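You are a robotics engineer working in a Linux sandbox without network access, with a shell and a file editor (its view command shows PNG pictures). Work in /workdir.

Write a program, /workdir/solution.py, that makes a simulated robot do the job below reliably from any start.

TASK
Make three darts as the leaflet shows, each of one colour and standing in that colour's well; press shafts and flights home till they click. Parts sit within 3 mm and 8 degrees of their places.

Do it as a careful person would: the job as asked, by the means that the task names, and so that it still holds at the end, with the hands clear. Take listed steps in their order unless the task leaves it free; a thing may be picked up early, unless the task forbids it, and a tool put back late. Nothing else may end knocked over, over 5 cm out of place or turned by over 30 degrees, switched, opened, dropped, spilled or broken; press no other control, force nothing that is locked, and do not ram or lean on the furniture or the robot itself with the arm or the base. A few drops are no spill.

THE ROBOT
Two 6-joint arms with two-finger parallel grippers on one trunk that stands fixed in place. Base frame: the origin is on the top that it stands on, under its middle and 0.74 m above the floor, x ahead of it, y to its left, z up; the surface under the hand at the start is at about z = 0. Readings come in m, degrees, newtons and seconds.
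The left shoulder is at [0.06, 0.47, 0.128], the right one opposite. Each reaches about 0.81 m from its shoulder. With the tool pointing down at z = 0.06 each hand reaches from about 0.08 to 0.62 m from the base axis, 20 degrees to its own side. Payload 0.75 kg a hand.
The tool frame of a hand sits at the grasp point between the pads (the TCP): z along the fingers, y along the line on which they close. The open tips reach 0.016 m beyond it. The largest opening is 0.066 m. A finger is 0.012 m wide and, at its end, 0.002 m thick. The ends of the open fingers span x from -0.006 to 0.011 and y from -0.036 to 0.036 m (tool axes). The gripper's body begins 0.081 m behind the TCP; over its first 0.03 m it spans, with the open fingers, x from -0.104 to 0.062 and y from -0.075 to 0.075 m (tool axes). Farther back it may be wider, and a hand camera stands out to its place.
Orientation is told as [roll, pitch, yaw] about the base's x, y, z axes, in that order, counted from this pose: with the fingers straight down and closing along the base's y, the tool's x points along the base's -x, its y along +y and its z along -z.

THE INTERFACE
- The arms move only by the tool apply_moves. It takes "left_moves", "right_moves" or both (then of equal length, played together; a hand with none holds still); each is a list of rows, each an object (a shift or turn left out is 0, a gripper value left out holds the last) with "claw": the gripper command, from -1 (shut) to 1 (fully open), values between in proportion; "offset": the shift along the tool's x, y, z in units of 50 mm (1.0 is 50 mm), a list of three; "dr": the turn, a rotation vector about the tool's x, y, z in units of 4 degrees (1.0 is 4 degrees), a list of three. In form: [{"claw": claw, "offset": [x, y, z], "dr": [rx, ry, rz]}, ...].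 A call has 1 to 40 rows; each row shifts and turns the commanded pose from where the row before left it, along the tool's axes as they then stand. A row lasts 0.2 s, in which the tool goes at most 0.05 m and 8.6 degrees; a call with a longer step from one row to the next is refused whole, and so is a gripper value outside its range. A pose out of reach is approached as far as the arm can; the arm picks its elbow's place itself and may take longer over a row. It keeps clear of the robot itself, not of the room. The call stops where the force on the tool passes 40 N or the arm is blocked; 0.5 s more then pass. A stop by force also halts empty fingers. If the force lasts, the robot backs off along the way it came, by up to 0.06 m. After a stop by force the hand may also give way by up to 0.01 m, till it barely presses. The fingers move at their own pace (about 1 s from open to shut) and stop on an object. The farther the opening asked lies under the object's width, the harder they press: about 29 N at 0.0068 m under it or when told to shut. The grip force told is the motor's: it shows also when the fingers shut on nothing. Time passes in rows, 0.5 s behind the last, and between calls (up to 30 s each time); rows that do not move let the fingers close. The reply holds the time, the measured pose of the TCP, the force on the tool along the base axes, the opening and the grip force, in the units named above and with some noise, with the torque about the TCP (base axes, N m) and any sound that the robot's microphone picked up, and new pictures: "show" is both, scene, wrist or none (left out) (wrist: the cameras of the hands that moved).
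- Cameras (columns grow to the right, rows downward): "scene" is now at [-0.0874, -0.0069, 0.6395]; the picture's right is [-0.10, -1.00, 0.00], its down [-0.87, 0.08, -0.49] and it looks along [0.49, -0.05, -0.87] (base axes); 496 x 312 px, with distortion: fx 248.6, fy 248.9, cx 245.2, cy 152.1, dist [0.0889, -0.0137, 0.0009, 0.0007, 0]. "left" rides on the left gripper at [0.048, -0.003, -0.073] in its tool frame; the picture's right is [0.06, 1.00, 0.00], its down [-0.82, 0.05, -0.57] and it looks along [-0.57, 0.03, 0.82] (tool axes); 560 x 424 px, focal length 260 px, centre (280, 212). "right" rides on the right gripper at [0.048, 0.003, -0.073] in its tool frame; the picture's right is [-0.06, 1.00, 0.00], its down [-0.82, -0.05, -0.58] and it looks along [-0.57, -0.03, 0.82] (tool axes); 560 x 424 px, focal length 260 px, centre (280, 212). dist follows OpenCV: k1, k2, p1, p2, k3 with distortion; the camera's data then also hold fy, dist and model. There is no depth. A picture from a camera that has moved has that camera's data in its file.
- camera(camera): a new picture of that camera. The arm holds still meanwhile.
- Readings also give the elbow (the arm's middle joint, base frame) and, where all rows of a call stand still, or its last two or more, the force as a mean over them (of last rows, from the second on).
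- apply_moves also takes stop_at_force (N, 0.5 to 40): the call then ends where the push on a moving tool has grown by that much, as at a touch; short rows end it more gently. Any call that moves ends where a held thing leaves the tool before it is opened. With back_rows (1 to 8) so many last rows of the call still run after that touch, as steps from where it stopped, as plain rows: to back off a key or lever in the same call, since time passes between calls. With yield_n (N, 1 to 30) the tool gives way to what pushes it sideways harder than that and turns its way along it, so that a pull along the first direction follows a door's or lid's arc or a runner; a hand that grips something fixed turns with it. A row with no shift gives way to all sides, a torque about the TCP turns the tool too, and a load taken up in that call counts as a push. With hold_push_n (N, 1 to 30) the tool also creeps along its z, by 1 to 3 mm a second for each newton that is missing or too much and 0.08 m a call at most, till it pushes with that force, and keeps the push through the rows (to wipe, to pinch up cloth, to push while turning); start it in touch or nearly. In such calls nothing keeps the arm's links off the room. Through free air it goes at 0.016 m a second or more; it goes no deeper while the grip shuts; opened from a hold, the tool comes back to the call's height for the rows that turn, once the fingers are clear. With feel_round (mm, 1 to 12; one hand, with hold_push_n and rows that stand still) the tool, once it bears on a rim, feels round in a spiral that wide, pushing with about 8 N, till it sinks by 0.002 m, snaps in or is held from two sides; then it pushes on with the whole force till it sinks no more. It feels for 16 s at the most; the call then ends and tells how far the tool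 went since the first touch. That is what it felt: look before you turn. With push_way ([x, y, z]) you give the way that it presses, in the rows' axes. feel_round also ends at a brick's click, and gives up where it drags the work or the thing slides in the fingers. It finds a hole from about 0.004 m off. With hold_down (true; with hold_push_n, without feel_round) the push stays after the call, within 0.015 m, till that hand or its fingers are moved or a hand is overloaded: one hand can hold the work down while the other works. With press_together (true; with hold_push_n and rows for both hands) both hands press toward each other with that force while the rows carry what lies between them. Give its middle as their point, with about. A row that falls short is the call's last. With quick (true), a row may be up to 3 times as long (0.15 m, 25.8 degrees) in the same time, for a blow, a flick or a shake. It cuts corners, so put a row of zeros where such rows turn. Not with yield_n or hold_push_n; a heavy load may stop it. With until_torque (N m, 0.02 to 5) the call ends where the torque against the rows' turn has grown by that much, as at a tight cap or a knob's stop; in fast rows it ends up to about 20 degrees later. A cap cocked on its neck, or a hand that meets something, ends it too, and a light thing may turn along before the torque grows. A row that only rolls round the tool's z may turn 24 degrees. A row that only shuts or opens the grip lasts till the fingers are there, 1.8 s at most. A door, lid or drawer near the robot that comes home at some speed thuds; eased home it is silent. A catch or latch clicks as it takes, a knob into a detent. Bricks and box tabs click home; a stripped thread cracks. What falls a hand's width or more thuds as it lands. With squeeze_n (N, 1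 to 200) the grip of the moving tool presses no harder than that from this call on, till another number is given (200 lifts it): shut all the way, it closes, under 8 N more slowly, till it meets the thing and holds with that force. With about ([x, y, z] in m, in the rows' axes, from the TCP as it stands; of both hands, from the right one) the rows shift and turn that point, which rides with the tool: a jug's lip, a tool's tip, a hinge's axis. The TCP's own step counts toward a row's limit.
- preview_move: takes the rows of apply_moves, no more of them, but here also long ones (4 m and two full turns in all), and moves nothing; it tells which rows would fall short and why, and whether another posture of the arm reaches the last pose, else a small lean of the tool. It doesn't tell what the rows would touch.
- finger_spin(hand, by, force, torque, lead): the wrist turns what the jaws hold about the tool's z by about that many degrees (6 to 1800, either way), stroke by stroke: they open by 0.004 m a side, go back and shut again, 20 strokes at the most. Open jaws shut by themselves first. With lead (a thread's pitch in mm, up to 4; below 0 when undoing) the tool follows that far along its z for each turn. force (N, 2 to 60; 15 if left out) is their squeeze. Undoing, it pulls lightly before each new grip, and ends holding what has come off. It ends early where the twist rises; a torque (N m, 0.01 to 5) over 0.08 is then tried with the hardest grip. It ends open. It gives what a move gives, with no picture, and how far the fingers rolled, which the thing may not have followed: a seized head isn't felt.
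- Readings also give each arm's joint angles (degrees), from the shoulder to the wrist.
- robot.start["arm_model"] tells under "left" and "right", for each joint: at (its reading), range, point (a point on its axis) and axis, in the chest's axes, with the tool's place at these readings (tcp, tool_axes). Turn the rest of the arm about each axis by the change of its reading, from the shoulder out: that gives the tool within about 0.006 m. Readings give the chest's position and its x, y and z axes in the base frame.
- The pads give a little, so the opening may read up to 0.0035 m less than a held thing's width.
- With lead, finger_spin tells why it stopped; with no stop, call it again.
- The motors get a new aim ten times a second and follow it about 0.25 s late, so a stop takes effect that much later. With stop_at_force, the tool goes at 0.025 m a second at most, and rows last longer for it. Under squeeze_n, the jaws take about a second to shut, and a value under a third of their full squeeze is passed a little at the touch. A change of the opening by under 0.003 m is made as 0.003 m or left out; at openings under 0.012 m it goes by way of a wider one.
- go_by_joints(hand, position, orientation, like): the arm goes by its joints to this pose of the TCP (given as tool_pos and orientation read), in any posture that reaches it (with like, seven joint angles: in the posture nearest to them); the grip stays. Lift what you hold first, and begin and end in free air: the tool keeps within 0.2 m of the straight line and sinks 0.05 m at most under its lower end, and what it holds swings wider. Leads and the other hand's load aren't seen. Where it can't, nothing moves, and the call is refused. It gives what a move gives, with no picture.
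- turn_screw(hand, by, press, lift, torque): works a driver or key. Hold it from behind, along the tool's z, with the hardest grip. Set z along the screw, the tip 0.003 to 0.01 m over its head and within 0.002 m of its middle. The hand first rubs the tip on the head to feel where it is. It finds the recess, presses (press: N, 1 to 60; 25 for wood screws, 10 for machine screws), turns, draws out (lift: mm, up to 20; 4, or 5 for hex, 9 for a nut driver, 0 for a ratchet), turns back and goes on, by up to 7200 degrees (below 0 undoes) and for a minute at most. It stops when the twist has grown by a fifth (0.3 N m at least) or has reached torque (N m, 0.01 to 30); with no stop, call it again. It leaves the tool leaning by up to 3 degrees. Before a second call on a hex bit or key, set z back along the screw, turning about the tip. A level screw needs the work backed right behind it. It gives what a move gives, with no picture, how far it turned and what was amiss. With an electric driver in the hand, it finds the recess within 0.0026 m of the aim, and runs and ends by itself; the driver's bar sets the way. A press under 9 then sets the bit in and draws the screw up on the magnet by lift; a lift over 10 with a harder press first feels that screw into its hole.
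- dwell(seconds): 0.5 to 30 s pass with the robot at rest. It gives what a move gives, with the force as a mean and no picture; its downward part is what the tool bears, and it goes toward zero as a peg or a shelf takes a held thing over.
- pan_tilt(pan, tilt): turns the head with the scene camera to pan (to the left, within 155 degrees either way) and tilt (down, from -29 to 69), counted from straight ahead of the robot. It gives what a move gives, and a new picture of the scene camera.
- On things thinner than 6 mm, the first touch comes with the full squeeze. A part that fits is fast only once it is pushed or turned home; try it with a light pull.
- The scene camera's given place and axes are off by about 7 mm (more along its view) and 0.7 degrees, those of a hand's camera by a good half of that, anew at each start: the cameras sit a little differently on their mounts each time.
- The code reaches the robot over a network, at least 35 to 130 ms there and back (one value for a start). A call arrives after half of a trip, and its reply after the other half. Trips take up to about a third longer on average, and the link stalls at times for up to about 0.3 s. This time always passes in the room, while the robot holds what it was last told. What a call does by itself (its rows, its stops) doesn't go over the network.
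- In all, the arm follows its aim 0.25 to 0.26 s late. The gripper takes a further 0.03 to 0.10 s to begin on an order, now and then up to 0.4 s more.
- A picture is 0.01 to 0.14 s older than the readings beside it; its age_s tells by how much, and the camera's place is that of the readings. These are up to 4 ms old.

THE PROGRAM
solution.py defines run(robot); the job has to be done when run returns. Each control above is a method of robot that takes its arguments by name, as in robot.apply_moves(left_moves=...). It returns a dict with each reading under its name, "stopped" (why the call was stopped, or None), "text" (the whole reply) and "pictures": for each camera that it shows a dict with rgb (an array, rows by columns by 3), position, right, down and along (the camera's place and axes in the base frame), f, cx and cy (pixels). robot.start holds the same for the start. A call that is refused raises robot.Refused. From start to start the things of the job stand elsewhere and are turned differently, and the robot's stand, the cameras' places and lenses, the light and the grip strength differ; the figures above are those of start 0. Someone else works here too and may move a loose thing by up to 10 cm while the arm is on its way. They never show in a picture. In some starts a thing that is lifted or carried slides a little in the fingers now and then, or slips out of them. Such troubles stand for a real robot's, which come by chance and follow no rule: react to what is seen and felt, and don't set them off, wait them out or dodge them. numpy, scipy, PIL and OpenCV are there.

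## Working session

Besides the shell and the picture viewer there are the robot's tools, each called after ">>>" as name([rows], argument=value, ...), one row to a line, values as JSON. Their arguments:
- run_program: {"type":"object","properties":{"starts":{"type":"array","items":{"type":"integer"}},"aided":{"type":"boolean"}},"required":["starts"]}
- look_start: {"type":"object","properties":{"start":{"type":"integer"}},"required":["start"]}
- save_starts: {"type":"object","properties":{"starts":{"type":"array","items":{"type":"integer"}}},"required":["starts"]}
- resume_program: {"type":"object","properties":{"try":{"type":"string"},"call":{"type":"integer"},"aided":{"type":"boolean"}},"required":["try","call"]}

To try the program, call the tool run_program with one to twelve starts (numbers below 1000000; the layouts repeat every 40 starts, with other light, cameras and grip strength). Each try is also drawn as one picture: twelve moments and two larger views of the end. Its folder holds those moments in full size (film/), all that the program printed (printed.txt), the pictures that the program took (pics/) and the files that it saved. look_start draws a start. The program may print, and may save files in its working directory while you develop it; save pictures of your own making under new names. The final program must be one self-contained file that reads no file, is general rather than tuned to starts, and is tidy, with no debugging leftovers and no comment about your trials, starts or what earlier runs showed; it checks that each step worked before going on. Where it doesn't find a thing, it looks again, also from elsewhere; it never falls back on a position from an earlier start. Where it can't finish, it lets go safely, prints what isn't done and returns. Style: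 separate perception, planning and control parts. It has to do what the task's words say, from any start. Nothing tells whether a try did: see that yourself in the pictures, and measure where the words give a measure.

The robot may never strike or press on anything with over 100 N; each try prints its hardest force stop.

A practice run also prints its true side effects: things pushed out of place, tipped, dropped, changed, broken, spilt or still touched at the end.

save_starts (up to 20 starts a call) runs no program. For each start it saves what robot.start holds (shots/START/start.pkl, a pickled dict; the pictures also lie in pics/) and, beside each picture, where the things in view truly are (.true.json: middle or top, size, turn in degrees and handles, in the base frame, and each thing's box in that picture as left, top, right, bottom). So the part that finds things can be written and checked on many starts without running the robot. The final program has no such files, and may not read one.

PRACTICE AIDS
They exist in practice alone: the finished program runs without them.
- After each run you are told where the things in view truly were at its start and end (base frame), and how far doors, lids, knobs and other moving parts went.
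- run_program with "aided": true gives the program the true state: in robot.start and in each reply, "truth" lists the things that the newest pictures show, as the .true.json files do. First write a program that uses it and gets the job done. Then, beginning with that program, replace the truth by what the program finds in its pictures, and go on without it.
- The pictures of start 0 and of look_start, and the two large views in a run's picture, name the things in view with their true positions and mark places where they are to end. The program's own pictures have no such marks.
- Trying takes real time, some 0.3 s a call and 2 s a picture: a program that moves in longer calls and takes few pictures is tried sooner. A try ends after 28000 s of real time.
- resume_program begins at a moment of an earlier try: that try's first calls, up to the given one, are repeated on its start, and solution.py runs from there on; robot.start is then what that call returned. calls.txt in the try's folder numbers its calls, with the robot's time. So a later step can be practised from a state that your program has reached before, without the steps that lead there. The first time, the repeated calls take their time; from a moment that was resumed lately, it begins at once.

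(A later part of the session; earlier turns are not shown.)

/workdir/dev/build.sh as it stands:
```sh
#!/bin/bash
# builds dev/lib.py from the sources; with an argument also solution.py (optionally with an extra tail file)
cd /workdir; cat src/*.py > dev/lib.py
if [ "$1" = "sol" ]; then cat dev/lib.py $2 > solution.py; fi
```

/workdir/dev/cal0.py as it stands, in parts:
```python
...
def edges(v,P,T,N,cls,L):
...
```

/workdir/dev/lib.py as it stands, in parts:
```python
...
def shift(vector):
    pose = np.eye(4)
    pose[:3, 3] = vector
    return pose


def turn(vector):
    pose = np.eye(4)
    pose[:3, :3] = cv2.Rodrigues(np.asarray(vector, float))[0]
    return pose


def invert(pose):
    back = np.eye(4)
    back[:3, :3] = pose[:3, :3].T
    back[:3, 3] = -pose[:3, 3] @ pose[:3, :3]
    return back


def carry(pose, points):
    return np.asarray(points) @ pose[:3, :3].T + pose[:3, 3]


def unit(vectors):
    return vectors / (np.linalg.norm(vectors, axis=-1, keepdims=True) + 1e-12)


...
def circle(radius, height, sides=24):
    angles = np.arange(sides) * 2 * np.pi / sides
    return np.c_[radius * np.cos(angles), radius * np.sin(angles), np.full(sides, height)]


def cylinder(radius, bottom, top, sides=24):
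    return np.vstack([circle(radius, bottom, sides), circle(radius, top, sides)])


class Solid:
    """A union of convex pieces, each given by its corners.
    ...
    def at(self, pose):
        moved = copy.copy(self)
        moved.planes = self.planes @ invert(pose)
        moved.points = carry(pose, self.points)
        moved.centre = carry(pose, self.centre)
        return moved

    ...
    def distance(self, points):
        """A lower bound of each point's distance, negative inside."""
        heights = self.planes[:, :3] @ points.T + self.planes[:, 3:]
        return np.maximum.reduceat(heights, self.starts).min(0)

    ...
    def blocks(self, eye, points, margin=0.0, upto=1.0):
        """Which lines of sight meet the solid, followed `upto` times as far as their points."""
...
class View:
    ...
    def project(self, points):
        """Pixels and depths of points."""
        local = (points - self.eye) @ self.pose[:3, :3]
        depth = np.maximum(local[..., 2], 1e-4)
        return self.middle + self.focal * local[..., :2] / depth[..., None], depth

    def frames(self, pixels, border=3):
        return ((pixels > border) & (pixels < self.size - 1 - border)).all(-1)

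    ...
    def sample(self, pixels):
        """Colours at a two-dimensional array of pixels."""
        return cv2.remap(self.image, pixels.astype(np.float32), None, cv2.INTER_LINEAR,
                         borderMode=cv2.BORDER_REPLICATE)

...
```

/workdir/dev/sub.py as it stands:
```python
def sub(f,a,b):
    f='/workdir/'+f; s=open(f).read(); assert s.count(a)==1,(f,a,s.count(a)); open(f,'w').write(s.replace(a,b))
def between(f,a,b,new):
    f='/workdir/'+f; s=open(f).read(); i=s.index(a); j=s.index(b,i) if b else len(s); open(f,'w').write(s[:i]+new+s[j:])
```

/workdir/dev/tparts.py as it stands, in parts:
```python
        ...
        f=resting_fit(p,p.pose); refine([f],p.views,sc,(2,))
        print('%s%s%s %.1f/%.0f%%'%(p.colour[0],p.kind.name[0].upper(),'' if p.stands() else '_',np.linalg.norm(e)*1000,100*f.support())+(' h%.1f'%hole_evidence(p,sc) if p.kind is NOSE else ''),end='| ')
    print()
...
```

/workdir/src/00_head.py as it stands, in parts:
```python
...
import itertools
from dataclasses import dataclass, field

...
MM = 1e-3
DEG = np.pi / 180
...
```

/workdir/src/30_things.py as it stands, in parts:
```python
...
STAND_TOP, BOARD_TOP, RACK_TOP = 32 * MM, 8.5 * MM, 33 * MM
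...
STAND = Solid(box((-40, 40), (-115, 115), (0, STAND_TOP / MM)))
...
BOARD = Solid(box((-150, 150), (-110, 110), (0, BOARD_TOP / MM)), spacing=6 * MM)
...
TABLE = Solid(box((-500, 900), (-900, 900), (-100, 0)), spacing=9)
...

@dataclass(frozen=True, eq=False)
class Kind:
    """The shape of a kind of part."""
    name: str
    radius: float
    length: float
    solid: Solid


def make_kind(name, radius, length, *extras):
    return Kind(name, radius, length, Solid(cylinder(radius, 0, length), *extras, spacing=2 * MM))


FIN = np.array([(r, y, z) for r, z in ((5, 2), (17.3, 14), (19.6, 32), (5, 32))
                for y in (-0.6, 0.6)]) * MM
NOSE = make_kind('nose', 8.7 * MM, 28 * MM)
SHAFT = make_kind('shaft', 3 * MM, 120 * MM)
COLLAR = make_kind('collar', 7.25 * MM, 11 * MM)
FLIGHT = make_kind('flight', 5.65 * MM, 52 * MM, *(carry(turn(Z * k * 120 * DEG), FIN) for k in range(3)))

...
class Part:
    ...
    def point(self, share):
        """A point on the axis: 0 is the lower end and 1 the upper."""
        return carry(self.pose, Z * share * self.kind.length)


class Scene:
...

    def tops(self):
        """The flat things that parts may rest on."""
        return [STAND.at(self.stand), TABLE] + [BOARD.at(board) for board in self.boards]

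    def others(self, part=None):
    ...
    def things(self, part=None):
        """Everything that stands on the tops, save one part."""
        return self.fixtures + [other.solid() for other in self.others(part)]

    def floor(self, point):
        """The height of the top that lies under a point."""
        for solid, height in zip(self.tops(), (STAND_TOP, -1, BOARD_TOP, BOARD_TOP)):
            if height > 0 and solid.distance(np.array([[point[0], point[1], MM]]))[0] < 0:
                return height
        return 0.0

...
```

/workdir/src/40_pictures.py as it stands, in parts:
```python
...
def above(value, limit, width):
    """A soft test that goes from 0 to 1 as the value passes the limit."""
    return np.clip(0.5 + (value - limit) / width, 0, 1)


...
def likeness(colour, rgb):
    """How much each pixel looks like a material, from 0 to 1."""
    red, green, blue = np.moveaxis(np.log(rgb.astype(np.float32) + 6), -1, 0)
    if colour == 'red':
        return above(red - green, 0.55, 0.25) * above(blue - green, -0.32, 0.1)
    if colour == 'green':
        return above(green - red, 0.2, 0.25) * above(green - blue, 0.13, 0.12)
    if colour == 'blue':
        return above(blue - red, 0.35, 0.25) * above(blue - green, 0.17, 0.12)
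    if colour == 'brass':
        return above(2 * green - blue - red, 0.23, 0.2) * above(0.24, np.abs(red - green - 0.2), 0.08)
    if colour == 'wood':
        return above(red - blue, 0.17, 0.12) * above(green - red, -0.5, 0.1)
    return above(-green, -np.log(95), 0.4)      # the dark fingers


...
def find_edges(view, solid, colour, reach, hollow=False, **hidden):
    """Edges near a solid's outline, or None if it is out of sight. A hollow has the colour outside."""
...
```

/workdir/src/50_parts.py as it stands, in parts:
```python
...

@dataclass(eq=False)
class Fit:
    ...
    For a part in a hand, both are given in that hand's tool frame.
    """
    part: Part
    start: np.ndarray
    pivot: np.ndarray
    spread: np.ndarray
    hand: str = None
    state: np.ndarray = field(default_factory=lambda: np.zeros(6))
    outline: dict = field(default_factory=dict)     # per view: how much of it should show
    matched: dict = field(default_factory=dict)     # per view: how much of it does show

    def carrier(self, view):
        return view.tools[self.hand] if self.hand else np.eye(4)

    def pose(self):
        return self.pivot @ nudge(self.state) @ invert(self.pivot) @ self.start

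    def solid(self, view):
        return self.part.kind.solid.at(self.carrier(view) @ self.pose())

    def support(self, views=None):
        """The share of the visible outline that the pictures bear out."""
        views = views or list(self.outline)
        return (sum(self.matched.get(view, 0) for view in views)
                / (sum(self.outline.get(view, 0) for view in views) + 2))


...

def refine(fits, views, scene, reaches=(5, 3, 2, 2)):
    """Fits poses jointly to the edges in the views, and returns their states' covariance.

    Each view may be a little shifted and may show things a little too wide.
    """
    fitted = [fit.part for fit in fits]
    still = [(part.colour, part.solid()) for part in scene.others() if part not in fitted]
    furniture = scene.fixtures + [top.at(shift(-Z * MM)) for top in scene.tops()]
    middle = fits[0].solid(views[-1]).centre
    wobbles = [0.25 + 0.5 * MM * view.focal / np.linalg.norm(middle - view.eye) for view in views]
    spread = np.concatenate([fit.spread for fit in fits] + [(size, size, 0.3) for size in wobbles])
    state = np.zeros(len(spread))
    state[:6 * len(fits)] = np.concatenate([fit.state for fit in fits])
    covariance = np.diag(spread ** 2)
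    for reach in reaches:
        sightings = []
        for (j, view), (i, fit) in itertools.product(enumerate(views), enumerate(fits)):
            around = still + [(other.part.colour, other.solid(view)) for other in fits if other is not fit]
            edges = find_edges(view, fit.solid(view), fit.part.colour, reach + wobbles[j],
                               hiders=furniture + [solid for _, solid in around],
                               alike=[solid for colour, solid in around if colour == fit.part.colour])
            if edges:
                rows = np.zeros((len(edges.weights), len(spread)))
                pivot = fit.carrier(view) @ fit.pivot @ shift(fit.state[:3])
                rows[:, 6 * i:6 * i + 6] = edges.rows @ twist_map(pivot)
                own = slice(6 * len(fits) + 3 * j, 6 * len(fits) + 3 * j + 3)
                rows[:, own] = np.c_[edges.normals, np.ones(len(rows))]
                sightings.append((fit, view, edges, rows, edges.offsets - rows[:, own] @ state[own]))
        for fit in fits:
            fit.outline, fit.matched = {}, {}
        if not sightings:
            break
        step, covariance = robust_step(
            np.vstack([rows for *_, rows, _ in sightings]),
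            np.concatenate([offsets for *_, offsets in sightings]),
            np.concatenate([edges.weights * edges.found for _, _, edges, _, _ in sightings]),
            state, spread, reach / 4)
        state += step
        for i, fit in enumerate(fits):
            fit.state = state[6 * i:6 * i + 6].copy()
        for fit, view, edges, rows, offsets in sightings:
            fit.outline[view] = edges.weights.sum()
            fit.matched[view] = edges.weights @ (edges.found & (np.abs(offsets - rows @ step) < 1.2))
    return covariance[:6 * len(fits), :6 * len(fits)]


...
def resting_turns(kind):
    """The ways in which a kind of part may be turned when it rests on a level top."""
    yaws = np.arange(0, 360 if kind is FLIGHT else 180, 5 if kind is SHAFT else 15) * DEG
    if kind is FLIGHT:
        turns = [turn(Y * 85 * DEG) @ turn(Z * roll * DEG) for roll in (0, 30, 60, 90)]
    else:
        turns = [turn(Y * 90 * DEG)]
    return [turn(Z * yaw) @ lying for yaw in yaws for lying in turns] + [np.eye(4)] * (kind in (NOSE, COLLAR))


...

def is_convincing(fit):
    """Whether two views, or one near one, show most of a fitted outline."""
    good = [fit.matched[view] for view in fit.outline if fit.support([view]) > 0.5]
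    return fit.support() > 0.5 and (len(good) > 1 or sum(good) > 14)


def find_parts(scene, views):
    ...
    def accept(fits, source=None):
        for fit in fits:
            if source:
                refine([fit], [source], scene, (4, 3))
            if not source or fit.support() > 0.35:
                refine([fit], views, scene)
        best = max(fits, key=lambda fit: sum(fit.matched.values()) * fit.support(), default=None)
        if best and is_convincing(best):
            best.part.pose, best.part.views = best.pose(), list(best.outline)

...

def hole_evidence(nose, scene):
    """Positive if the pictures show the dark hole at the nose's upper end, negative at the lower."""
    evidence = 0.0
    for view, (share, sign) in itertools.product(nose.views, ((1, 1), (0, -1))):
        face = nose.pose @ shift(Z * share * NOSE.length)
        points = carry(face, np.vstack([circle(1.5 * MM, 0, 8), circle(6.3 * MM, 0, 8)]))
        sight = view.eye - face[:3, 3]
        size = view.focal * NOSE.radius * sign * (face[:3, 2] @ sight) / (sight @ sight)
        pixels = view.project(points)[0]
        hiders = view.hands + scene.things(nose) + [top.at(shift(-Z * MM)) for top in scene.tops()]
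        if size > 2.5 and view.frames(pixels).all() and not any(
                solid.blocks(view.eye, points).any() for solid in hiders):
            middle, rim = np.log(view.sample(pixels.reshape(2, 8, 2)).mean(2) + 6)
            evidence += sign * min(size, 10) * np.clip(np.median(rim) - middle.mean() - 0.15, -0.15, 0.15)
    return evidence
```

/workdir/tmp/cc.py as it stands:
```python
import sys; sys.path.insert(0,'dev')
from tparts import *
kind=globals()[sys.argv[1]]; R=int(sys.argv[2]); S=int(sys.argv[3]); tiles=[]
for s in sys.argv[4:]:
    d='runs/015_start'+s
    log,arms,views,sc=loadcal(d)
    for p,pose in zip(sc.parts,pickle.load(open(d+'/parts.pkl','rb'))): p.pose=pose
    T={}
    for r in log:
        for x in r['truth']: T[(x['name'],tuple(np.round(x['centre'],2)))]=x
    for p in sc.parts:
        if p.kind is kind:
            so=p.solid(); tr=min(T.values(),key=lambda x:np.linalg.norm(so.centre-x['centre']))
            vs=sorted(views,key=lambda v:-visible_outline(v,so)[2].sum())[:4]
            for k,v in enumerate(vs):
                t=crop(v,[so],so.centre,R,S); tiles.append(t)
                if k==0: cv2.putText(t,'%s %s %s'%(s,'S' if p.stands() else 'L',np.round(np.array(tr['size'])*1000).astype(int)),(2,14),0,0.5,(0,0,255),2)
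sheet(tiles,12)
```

View /workdir/tmp/m.png

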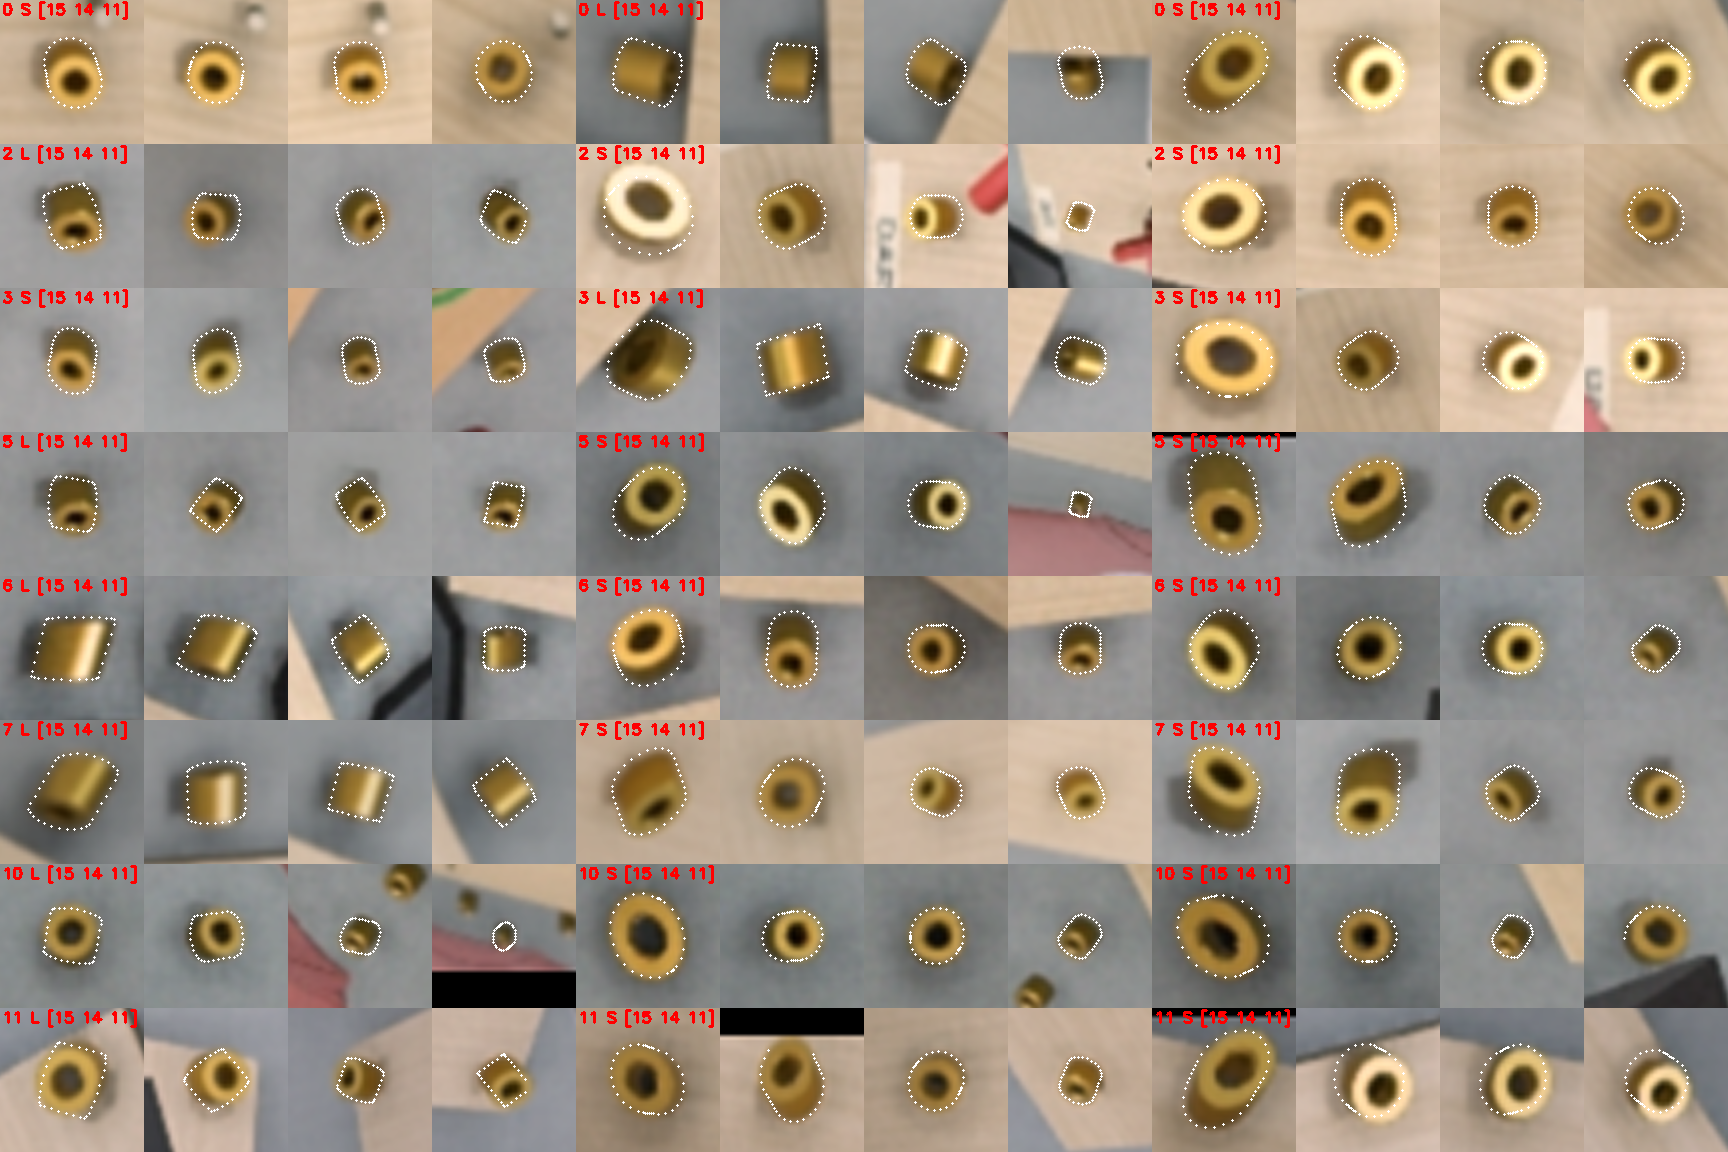

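```bash
cd /workdir && cat > tmp/e.py <<'E'
from sub import *
between('src/30_things.py','@dataclass(frozen=True, eq=False)','@dataclass(eq=False)','''class Kind:
    """The shape of a kind of part: a cylinder, maybe with fins, and with holes at its ends (0 or 1)."""

    def __init__(self, name, radius, length, fins=(), holes=()):
        self.name, self.radius, self.length, self.holes = name, radius, length, holes
        self.solid = Solid(cylinder(radius, 0, length), *fins, spacing=2 * MM)


FIN = np.array([(r, y, z) for r, z in ((5, 2), (17.3, 14), (19.6, 32), (5, 32))
                for y in (-0.6, 0.6)]) * MM
MOUTH = Solid(cylinder(3.7 * MM, -0.02 * MM, 0.02 * MM, sides=16))
NOSE = Kind('nose', 8.7 * MM, 28 * MM, holes=(1,))
SHAFT = Kind('shaft', 3 * MM, 120 * MM)
COLLAR = Kind('collar', 7.25 * MM, 11 * MM, holes=(0, 1))
FLIGHT = Kind('flight', 5.65 * MM, 52 * MM, fins=[carry(turn(Z * k * 120 * DEG), FIN) for k in range(3)])


''')
sub('src/40_pictures.py','''    return above(-green, -np.log(95), 0.4)      # the dark fingers
''','''    if colour == 'dark':
        return above(-green, -np.log(95), 0.4)
    return (red + green + blue) / 1.5       # 'bright': only differences count
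''')
sub('src/40_pictures.py','"""How much each pixel looks like a material, from 0 to 1."""','"""How much each pixel looks like a material, mostly from 0 to 1."""')
sub('src/50_parts.py','''def refine(fits''','''def part_edges(view, part, pose, reach, hiders, alike):
    """Edges of a part's outline, and of the mouths of its holes that face the camera."""
    found = [find_edges(view, part.kind.solid.at(pose), part.colour, reach, hiders=hiders, alike=alike)]
    for end in part.kind.holes:
        mouth = pose @ shift(Z * end * part.kind.length)
        if unit(view.eye - mouth[:3, 3]) @ mouth[:3, 2] * (2 * end - 1) > 0.4:
            found.append(find_edges(view, MOUTH.at(mouth), 'bright', min(reach, 3), hollow=True, hiders=hiders))
    return [edges for edges in found if edges]


def refine(fits''')
sub('src/50_parts.py','''            edges = find_edges(view, fit.solid(view), fit.part.colour, reach + wobbles[j],
                               hiders=furniture + [solid for _, solid in around],
                               alike=[solid for colour, solid in around if colour == fit.part.colour])
            if edges:
''','''            for edges in part_edges(view, fit.part, fit.carrier(view) @ fit.pose(), reach + wobbles[j],
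                                    furniture + [solid for _, solid in around],
                                    [solid for colour, solid in around if colour == fit.part.colour]):
''')
sub('src/50_parts.py','fit.outline, fit.matched = {}, {}','fit.outline, fit.matched = Counter(), Counter()')
sub('src/50_parts.py','''            fit.outline[view] = edges.weights.sum()
            fit.matched[view] = edges''','''            fit.outline[view] += edges.weights.sum()
            fit.matched[view] += edges''')
sub('src/50_parts.py','''    outline: dict = field(default_factory=dict)     # per view: how much of it should show
    matched: dict = field(default_factory=dict)     # per''','''    outline: Counter = field(default_factory=Counter)       # per view: how much of it should show
    matched: Counter = field(default_factory=Counter)       # per''')
sub('src/50_parts.py','''        return (sum(self.matched.get(view, 0) for view in views)
                / (sum(self.outline.get(view, 0) for view in views) + 2))''','''        return sum(self.matched[view] for view in views) / (sum(self.outline[view] for view in views) + 2)''')
sub('src/50_parts.py',"np.arange(0, 360 if kind is FLIGHT else 180, 5 if kind is SHAFT else 15)","np.arange(0, 360 if kind in (NOSE, FLIGHT) else 180, 5 if kind is SHAFT else 15)")
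sub('src/00_head.py','from dataclasses','from collections import Counter\nfrom dataclasses')
E
PYTHONPATH=dev python tmp/e.py; dev/build.sh; python dev/tparts.py runs/015_start* | sed 's/rS.*gS[^|]*|//;s/rF.*//'; python tmp/cc.py COLLAR 18 4 0 2 3 5 6 7 10 11
```

```text
5_start0 4.8s rN 0.9/92% h3.3| bN 3.1/98% h4.9| gN 1.9/94% h5.1|  bC 1.1/84%| bC_ 1.8/78%| bC 1.7/83%| 
_start10 4.3s rN 1.0/98% h3.7| bN 0.9/96% h4.4| gN 1.0/98% h6.1|  bC_ 2.2/81%| bC 1.3/92%| bC 2.0/84%| 
_start11 4.8s rN 0.8/93% h4.5| bN_ 0.8/85% h-0.5| gN 1.0/93% h3.7|  bC 1.4/82%| bC 1.4/93%| bC 1.6/69%| 
5_start2 5.4s rN 1.0/95% h3.1| bN_ 0.8/94% h0.2| gN 0.6/90% h2.4|  bC_ 2.0/86%| bC 1.3/65%| bC 1.3/84%| 
5_start3 6.2s rN 1.4/89% h3.1| bN 1.0/96% h4.7| gN_ 1.2/89% h0.0|  bC 1.2/82%| bC_ 0.2/68%| bC 1.1/83%| 
5_start5 6.3s rN 0.8/94% h3.9| bN 1.0/97% h4.0| gN 1.2/96% h5.2|  bC_ 2.1/80%| bC 1.5/79%| bC 1.1/89%| 
5_start6 6.4s rN 2.0/99% h5.9| bN_ 1.5/94% h0.8| gN 1.8/92% h3.1|  bC_ 1.5/83%| bC 1.0/84%| bC 1.9/92%| 
5_start7 5.6s rN 0.8/94% h3.9| bN 1.3/95% h5.3| gN 1.9/90% h3.4|  bC_ 1.6/70%| bC 1.6/87%| bC 0.8/81%| 
5_start8 6.3s rN 0.5/92% h2.4| bN 1.1/97% h3.9| gN 0.9/95% h4.3|  bC_ 1.9/79%| bC 0.8/82%| bC 1.9/86%| 
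5_start9 6.6s rN 1.1/96% h3.6| bN 2.3/98% h5.4| gN 0.8/89% h1.4|  bC_ 1.1/85%| bC 1.7/88%| bC 1.0/85%| 
```

View /workdir/tmp/m.png

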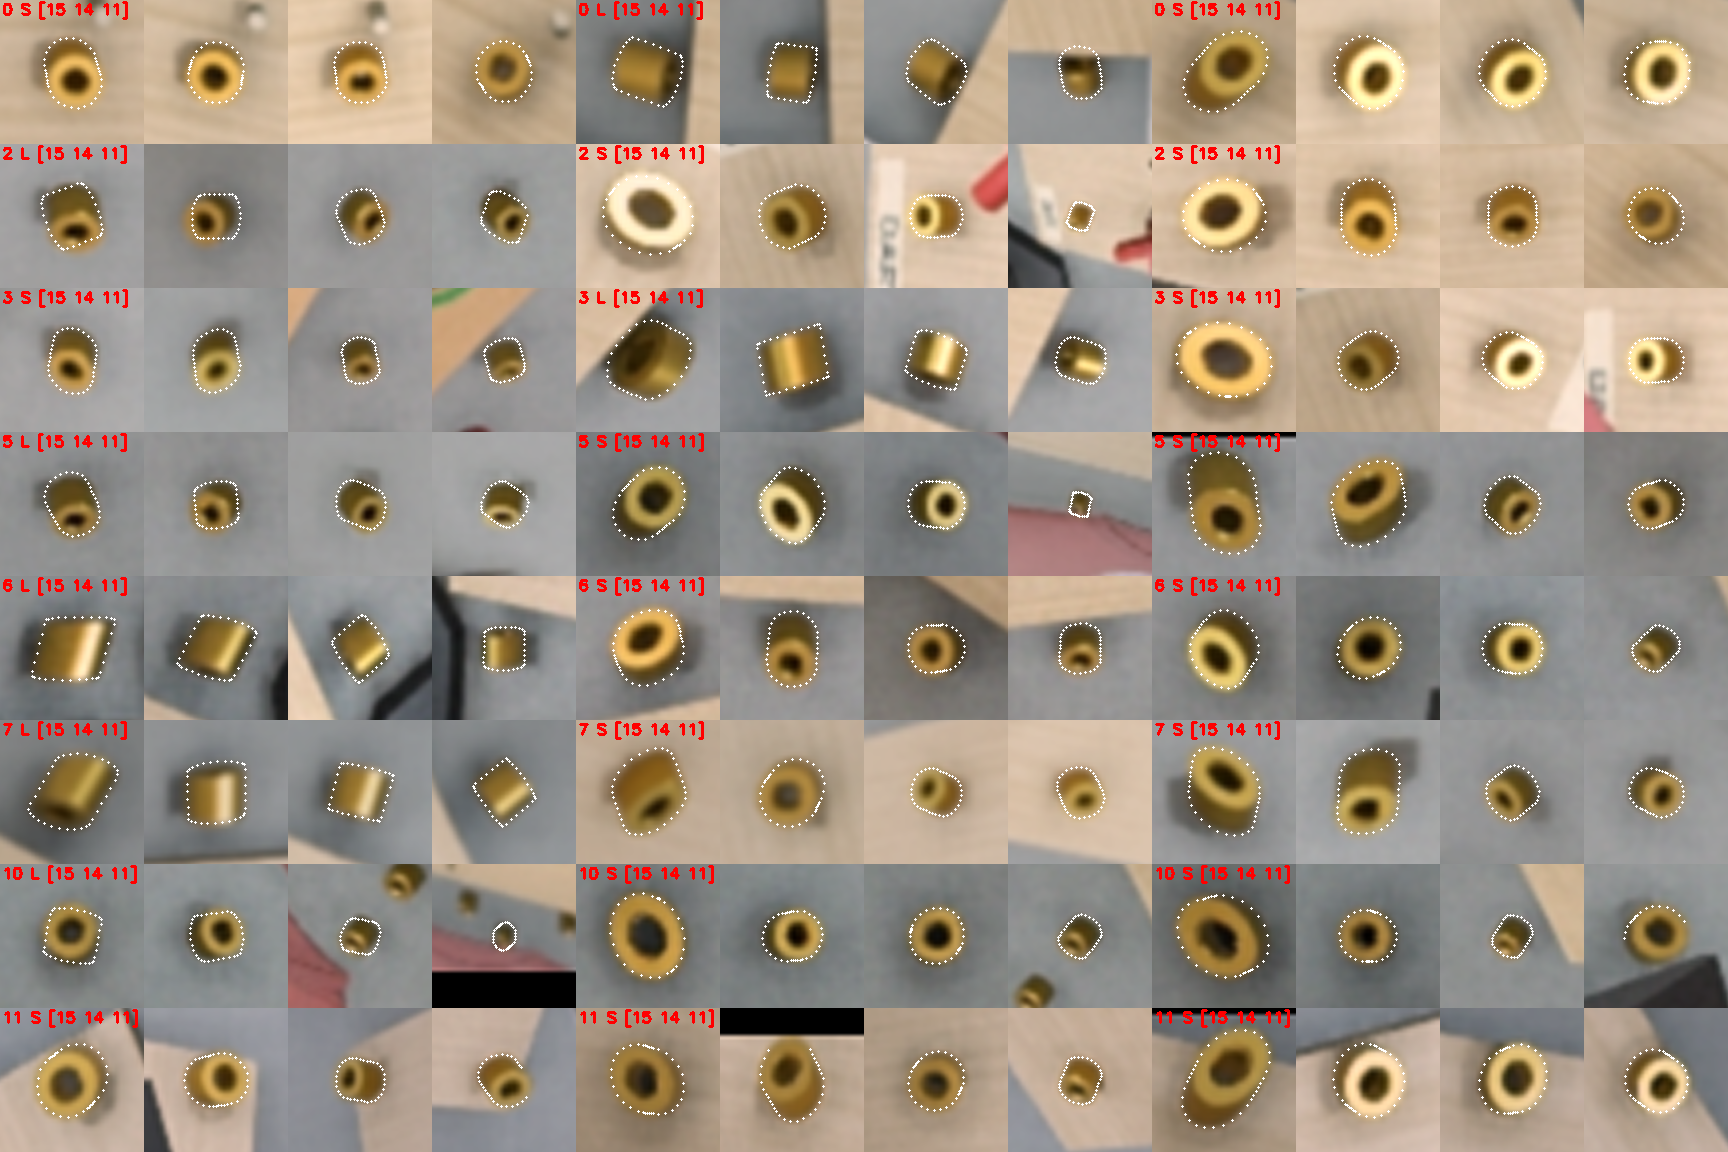

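```bash
cd /workdir && cat > tmp/e.py <<'E'
from sub import *
between('src/50_parts.py','def hole_evidence',None,'')
sub('src/50_parts.py','def is_convincing','''def hole_evidence(part, pose, views, scene):
    """How well the pictures agree that the part's ends are dark just where it has holes."""
    kind, evidence = part.kind, 0.0
    hiders = scene.things(part) + scene.tops(sunk=MM)
    for view, end in itertools.product(views, (0, 1) if kind.holes else ()):
        face = pose @ shift(Z * end * kind.length)
        points = carry(face, np.vstack([circle(1.2 * MM, 0, 8), circle(0.75 * kind.radius, 0, 8)]))
        sight = view.eye - face[:3, 3]
        size = view.focal * kind.radius * (2 * end - 1) * (face[:3, 2] @ sight) / (sight @ sight)
        pixels = view.project(points)[0]
        if size > 2.5 and view.frames(pixels).all() and not any(
                solid.blocks(view.eye, points).any() for solid in hiders + view.hands):
            middle, rim = np.log(view.sample(pixels.reshape(2, 8, 2)).mean(2) + 6)
            darkness = np.clip(np.median(rim) - middle.mean() - 0.15, -0.15, 0.15)
            evidence += min(size, 10) * darkness * (1 if end in kind.holes else -1)
    return evidence


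def rating(fit, scene):
    return (sum(fit.matched.values()) * fit.support()
            + 8 * hole_evidence(fit.part, fit.pose(), list(fit.outline), scene))


def is_convincing''')
sub('src/50_parts.py','key=lambda fit: sum(fit.matched.values()) * fit.support(),','key=lambda fit: rating(fit, scene),')
sub('src/50_parts.py','[top.at(shift(-Z * MM)) for top in scene.tops()]','scene.tops(sunk=MM)')
sub('src/30_things.py','''    def tops(self):
        """The flat things that parts may rest on."""
        return [STAND.at(self.stand), TABLE] + [BOARD.at(board) for board in self.boards]
''','''    def tops(self, sunk=0.0):
        """The flat things that parts may rest on."""
        placed = zip((STAND, TABLE, BOARD, BOARD), (self.stand, np.eye(4), *self.boards))
        return [solid.at(shift(-Z * sunk) @ pose) for solid, pose in placed]
''')
sub('src/30_things.py','''        for solid, height in zip(self.tops(), (STAND_TOP, -1, BOARD_TOP, BOARD_TOP)):
            if height > 0 and solid.distance(np.array([[point[0], point[1], MM]]))[0] < 0:
                return height
''','''        for solid, pose in zip((STAND, BOARD, BOARD), (self.stand, *self.boards)):
            if solid.distance(carry(invert(pose), [(point[0], point[1], MM)]))[0] < 0:
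                return STAND_TOP if solid is STAND else BOARD_TOP
''')
sub('dev/tparts.py',"hole_evidence(p,sc) if p.kind is NOSE","hole_evidence(p,p.pose,p.views,sc) if p.kind.holes")
E
PYTHONPATH=dev python tmp/e.py; dev/build.sh; python dev/tparts.py runs/015_start* | sed 's/rS.*gS[^|]*|//;s/rF.*//'; python tmp/cc.py FLIGHT 36 2 0 2 3 5 6 7 9 11
```

```text
5_start0 5.7s rN 0.9/92% h3.3| bN 3.1/98% h4.9| gN 1.9/94% h5.1|  bC 1.1/84% h4.0| bC_ 1.8/78% h0.0| bC 1.7/83% h4.7| 
_start10 4.8s rN 1.0/98% h3.7| bN 0.9/96% h4.4| gN 1.0/98% h6.1|  bC 2.3/80% h1.7| bC 1.3/92% h2.8| bC 2.0/84% h2.7| 
_start11 5.8s rN 0.8/93% h4.5| bN_ 0.7/75% h1.1| gN 1.0/93% h3.7|  bC 1.4/82% h2.9| bC 1.4/93% h3.1| bC 1.6/69% h4.7| 
5_start2 5.1s rN 1.0/95% h3.1| bN_ 0.8/94% h0.1| gN 0.6/90% h2.4|  bC_ 2.0/86% h0.9| bC 1.3/65% h2.4| bC 1.3/84% h3.9| 
5_start3 5.0s rN 1.4/89% h3.1| bN 1.0/96% h4.7| gN_ 1.2/89% h0.0|  bC 1.2/82% h1.9| bC_ 0.2/68% h0.7| bC 1.1/83% h3.9| 
5_start5 5.0s rN 0.8/94% h3.9| bN 1.0/97% h4.0| gN 1.2/96% h5.2|  bC 2.0/81% h2.5| bC 1.5/79% h2.2| bC 1.1/89% h3.0| 
5_start6 4.4s rN 2.0/99% h5.9| bN_ 1.5/94% h0.7| gN 1.8/92% h3.1|  bC_ 1.5/83% h0.0| bC 1.0/84% h3.2| bC 1.9/92% h2.5| 
5_start7 4.1s rN 0.8/94% h3.9| bN 1.3/95% h5.3| gN 1.9/90% h3.4|  bC_ 1.6/70% h0.5| bC 1.6/87% h3.1| bC 0.8/81% h2.8| 
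5_start8 4.2s rN 0.5/92% h2.4| bN 1.1/97% h3.9| gN 0.9/95% h4.3|  bC 2.0/75% h4.1| bC 0.8/82% h2.1| bC 1.9/86% h2.1| 
5_start9 4.3s rN 1.1/96% h3.6| bN 2.3/98% h5.4| gN 0.8/89% h1.4|  bC_ 1.1/85% h-0.1| bC 1.7/88% h2.3| bC 1.0/85% h4.5| 
```

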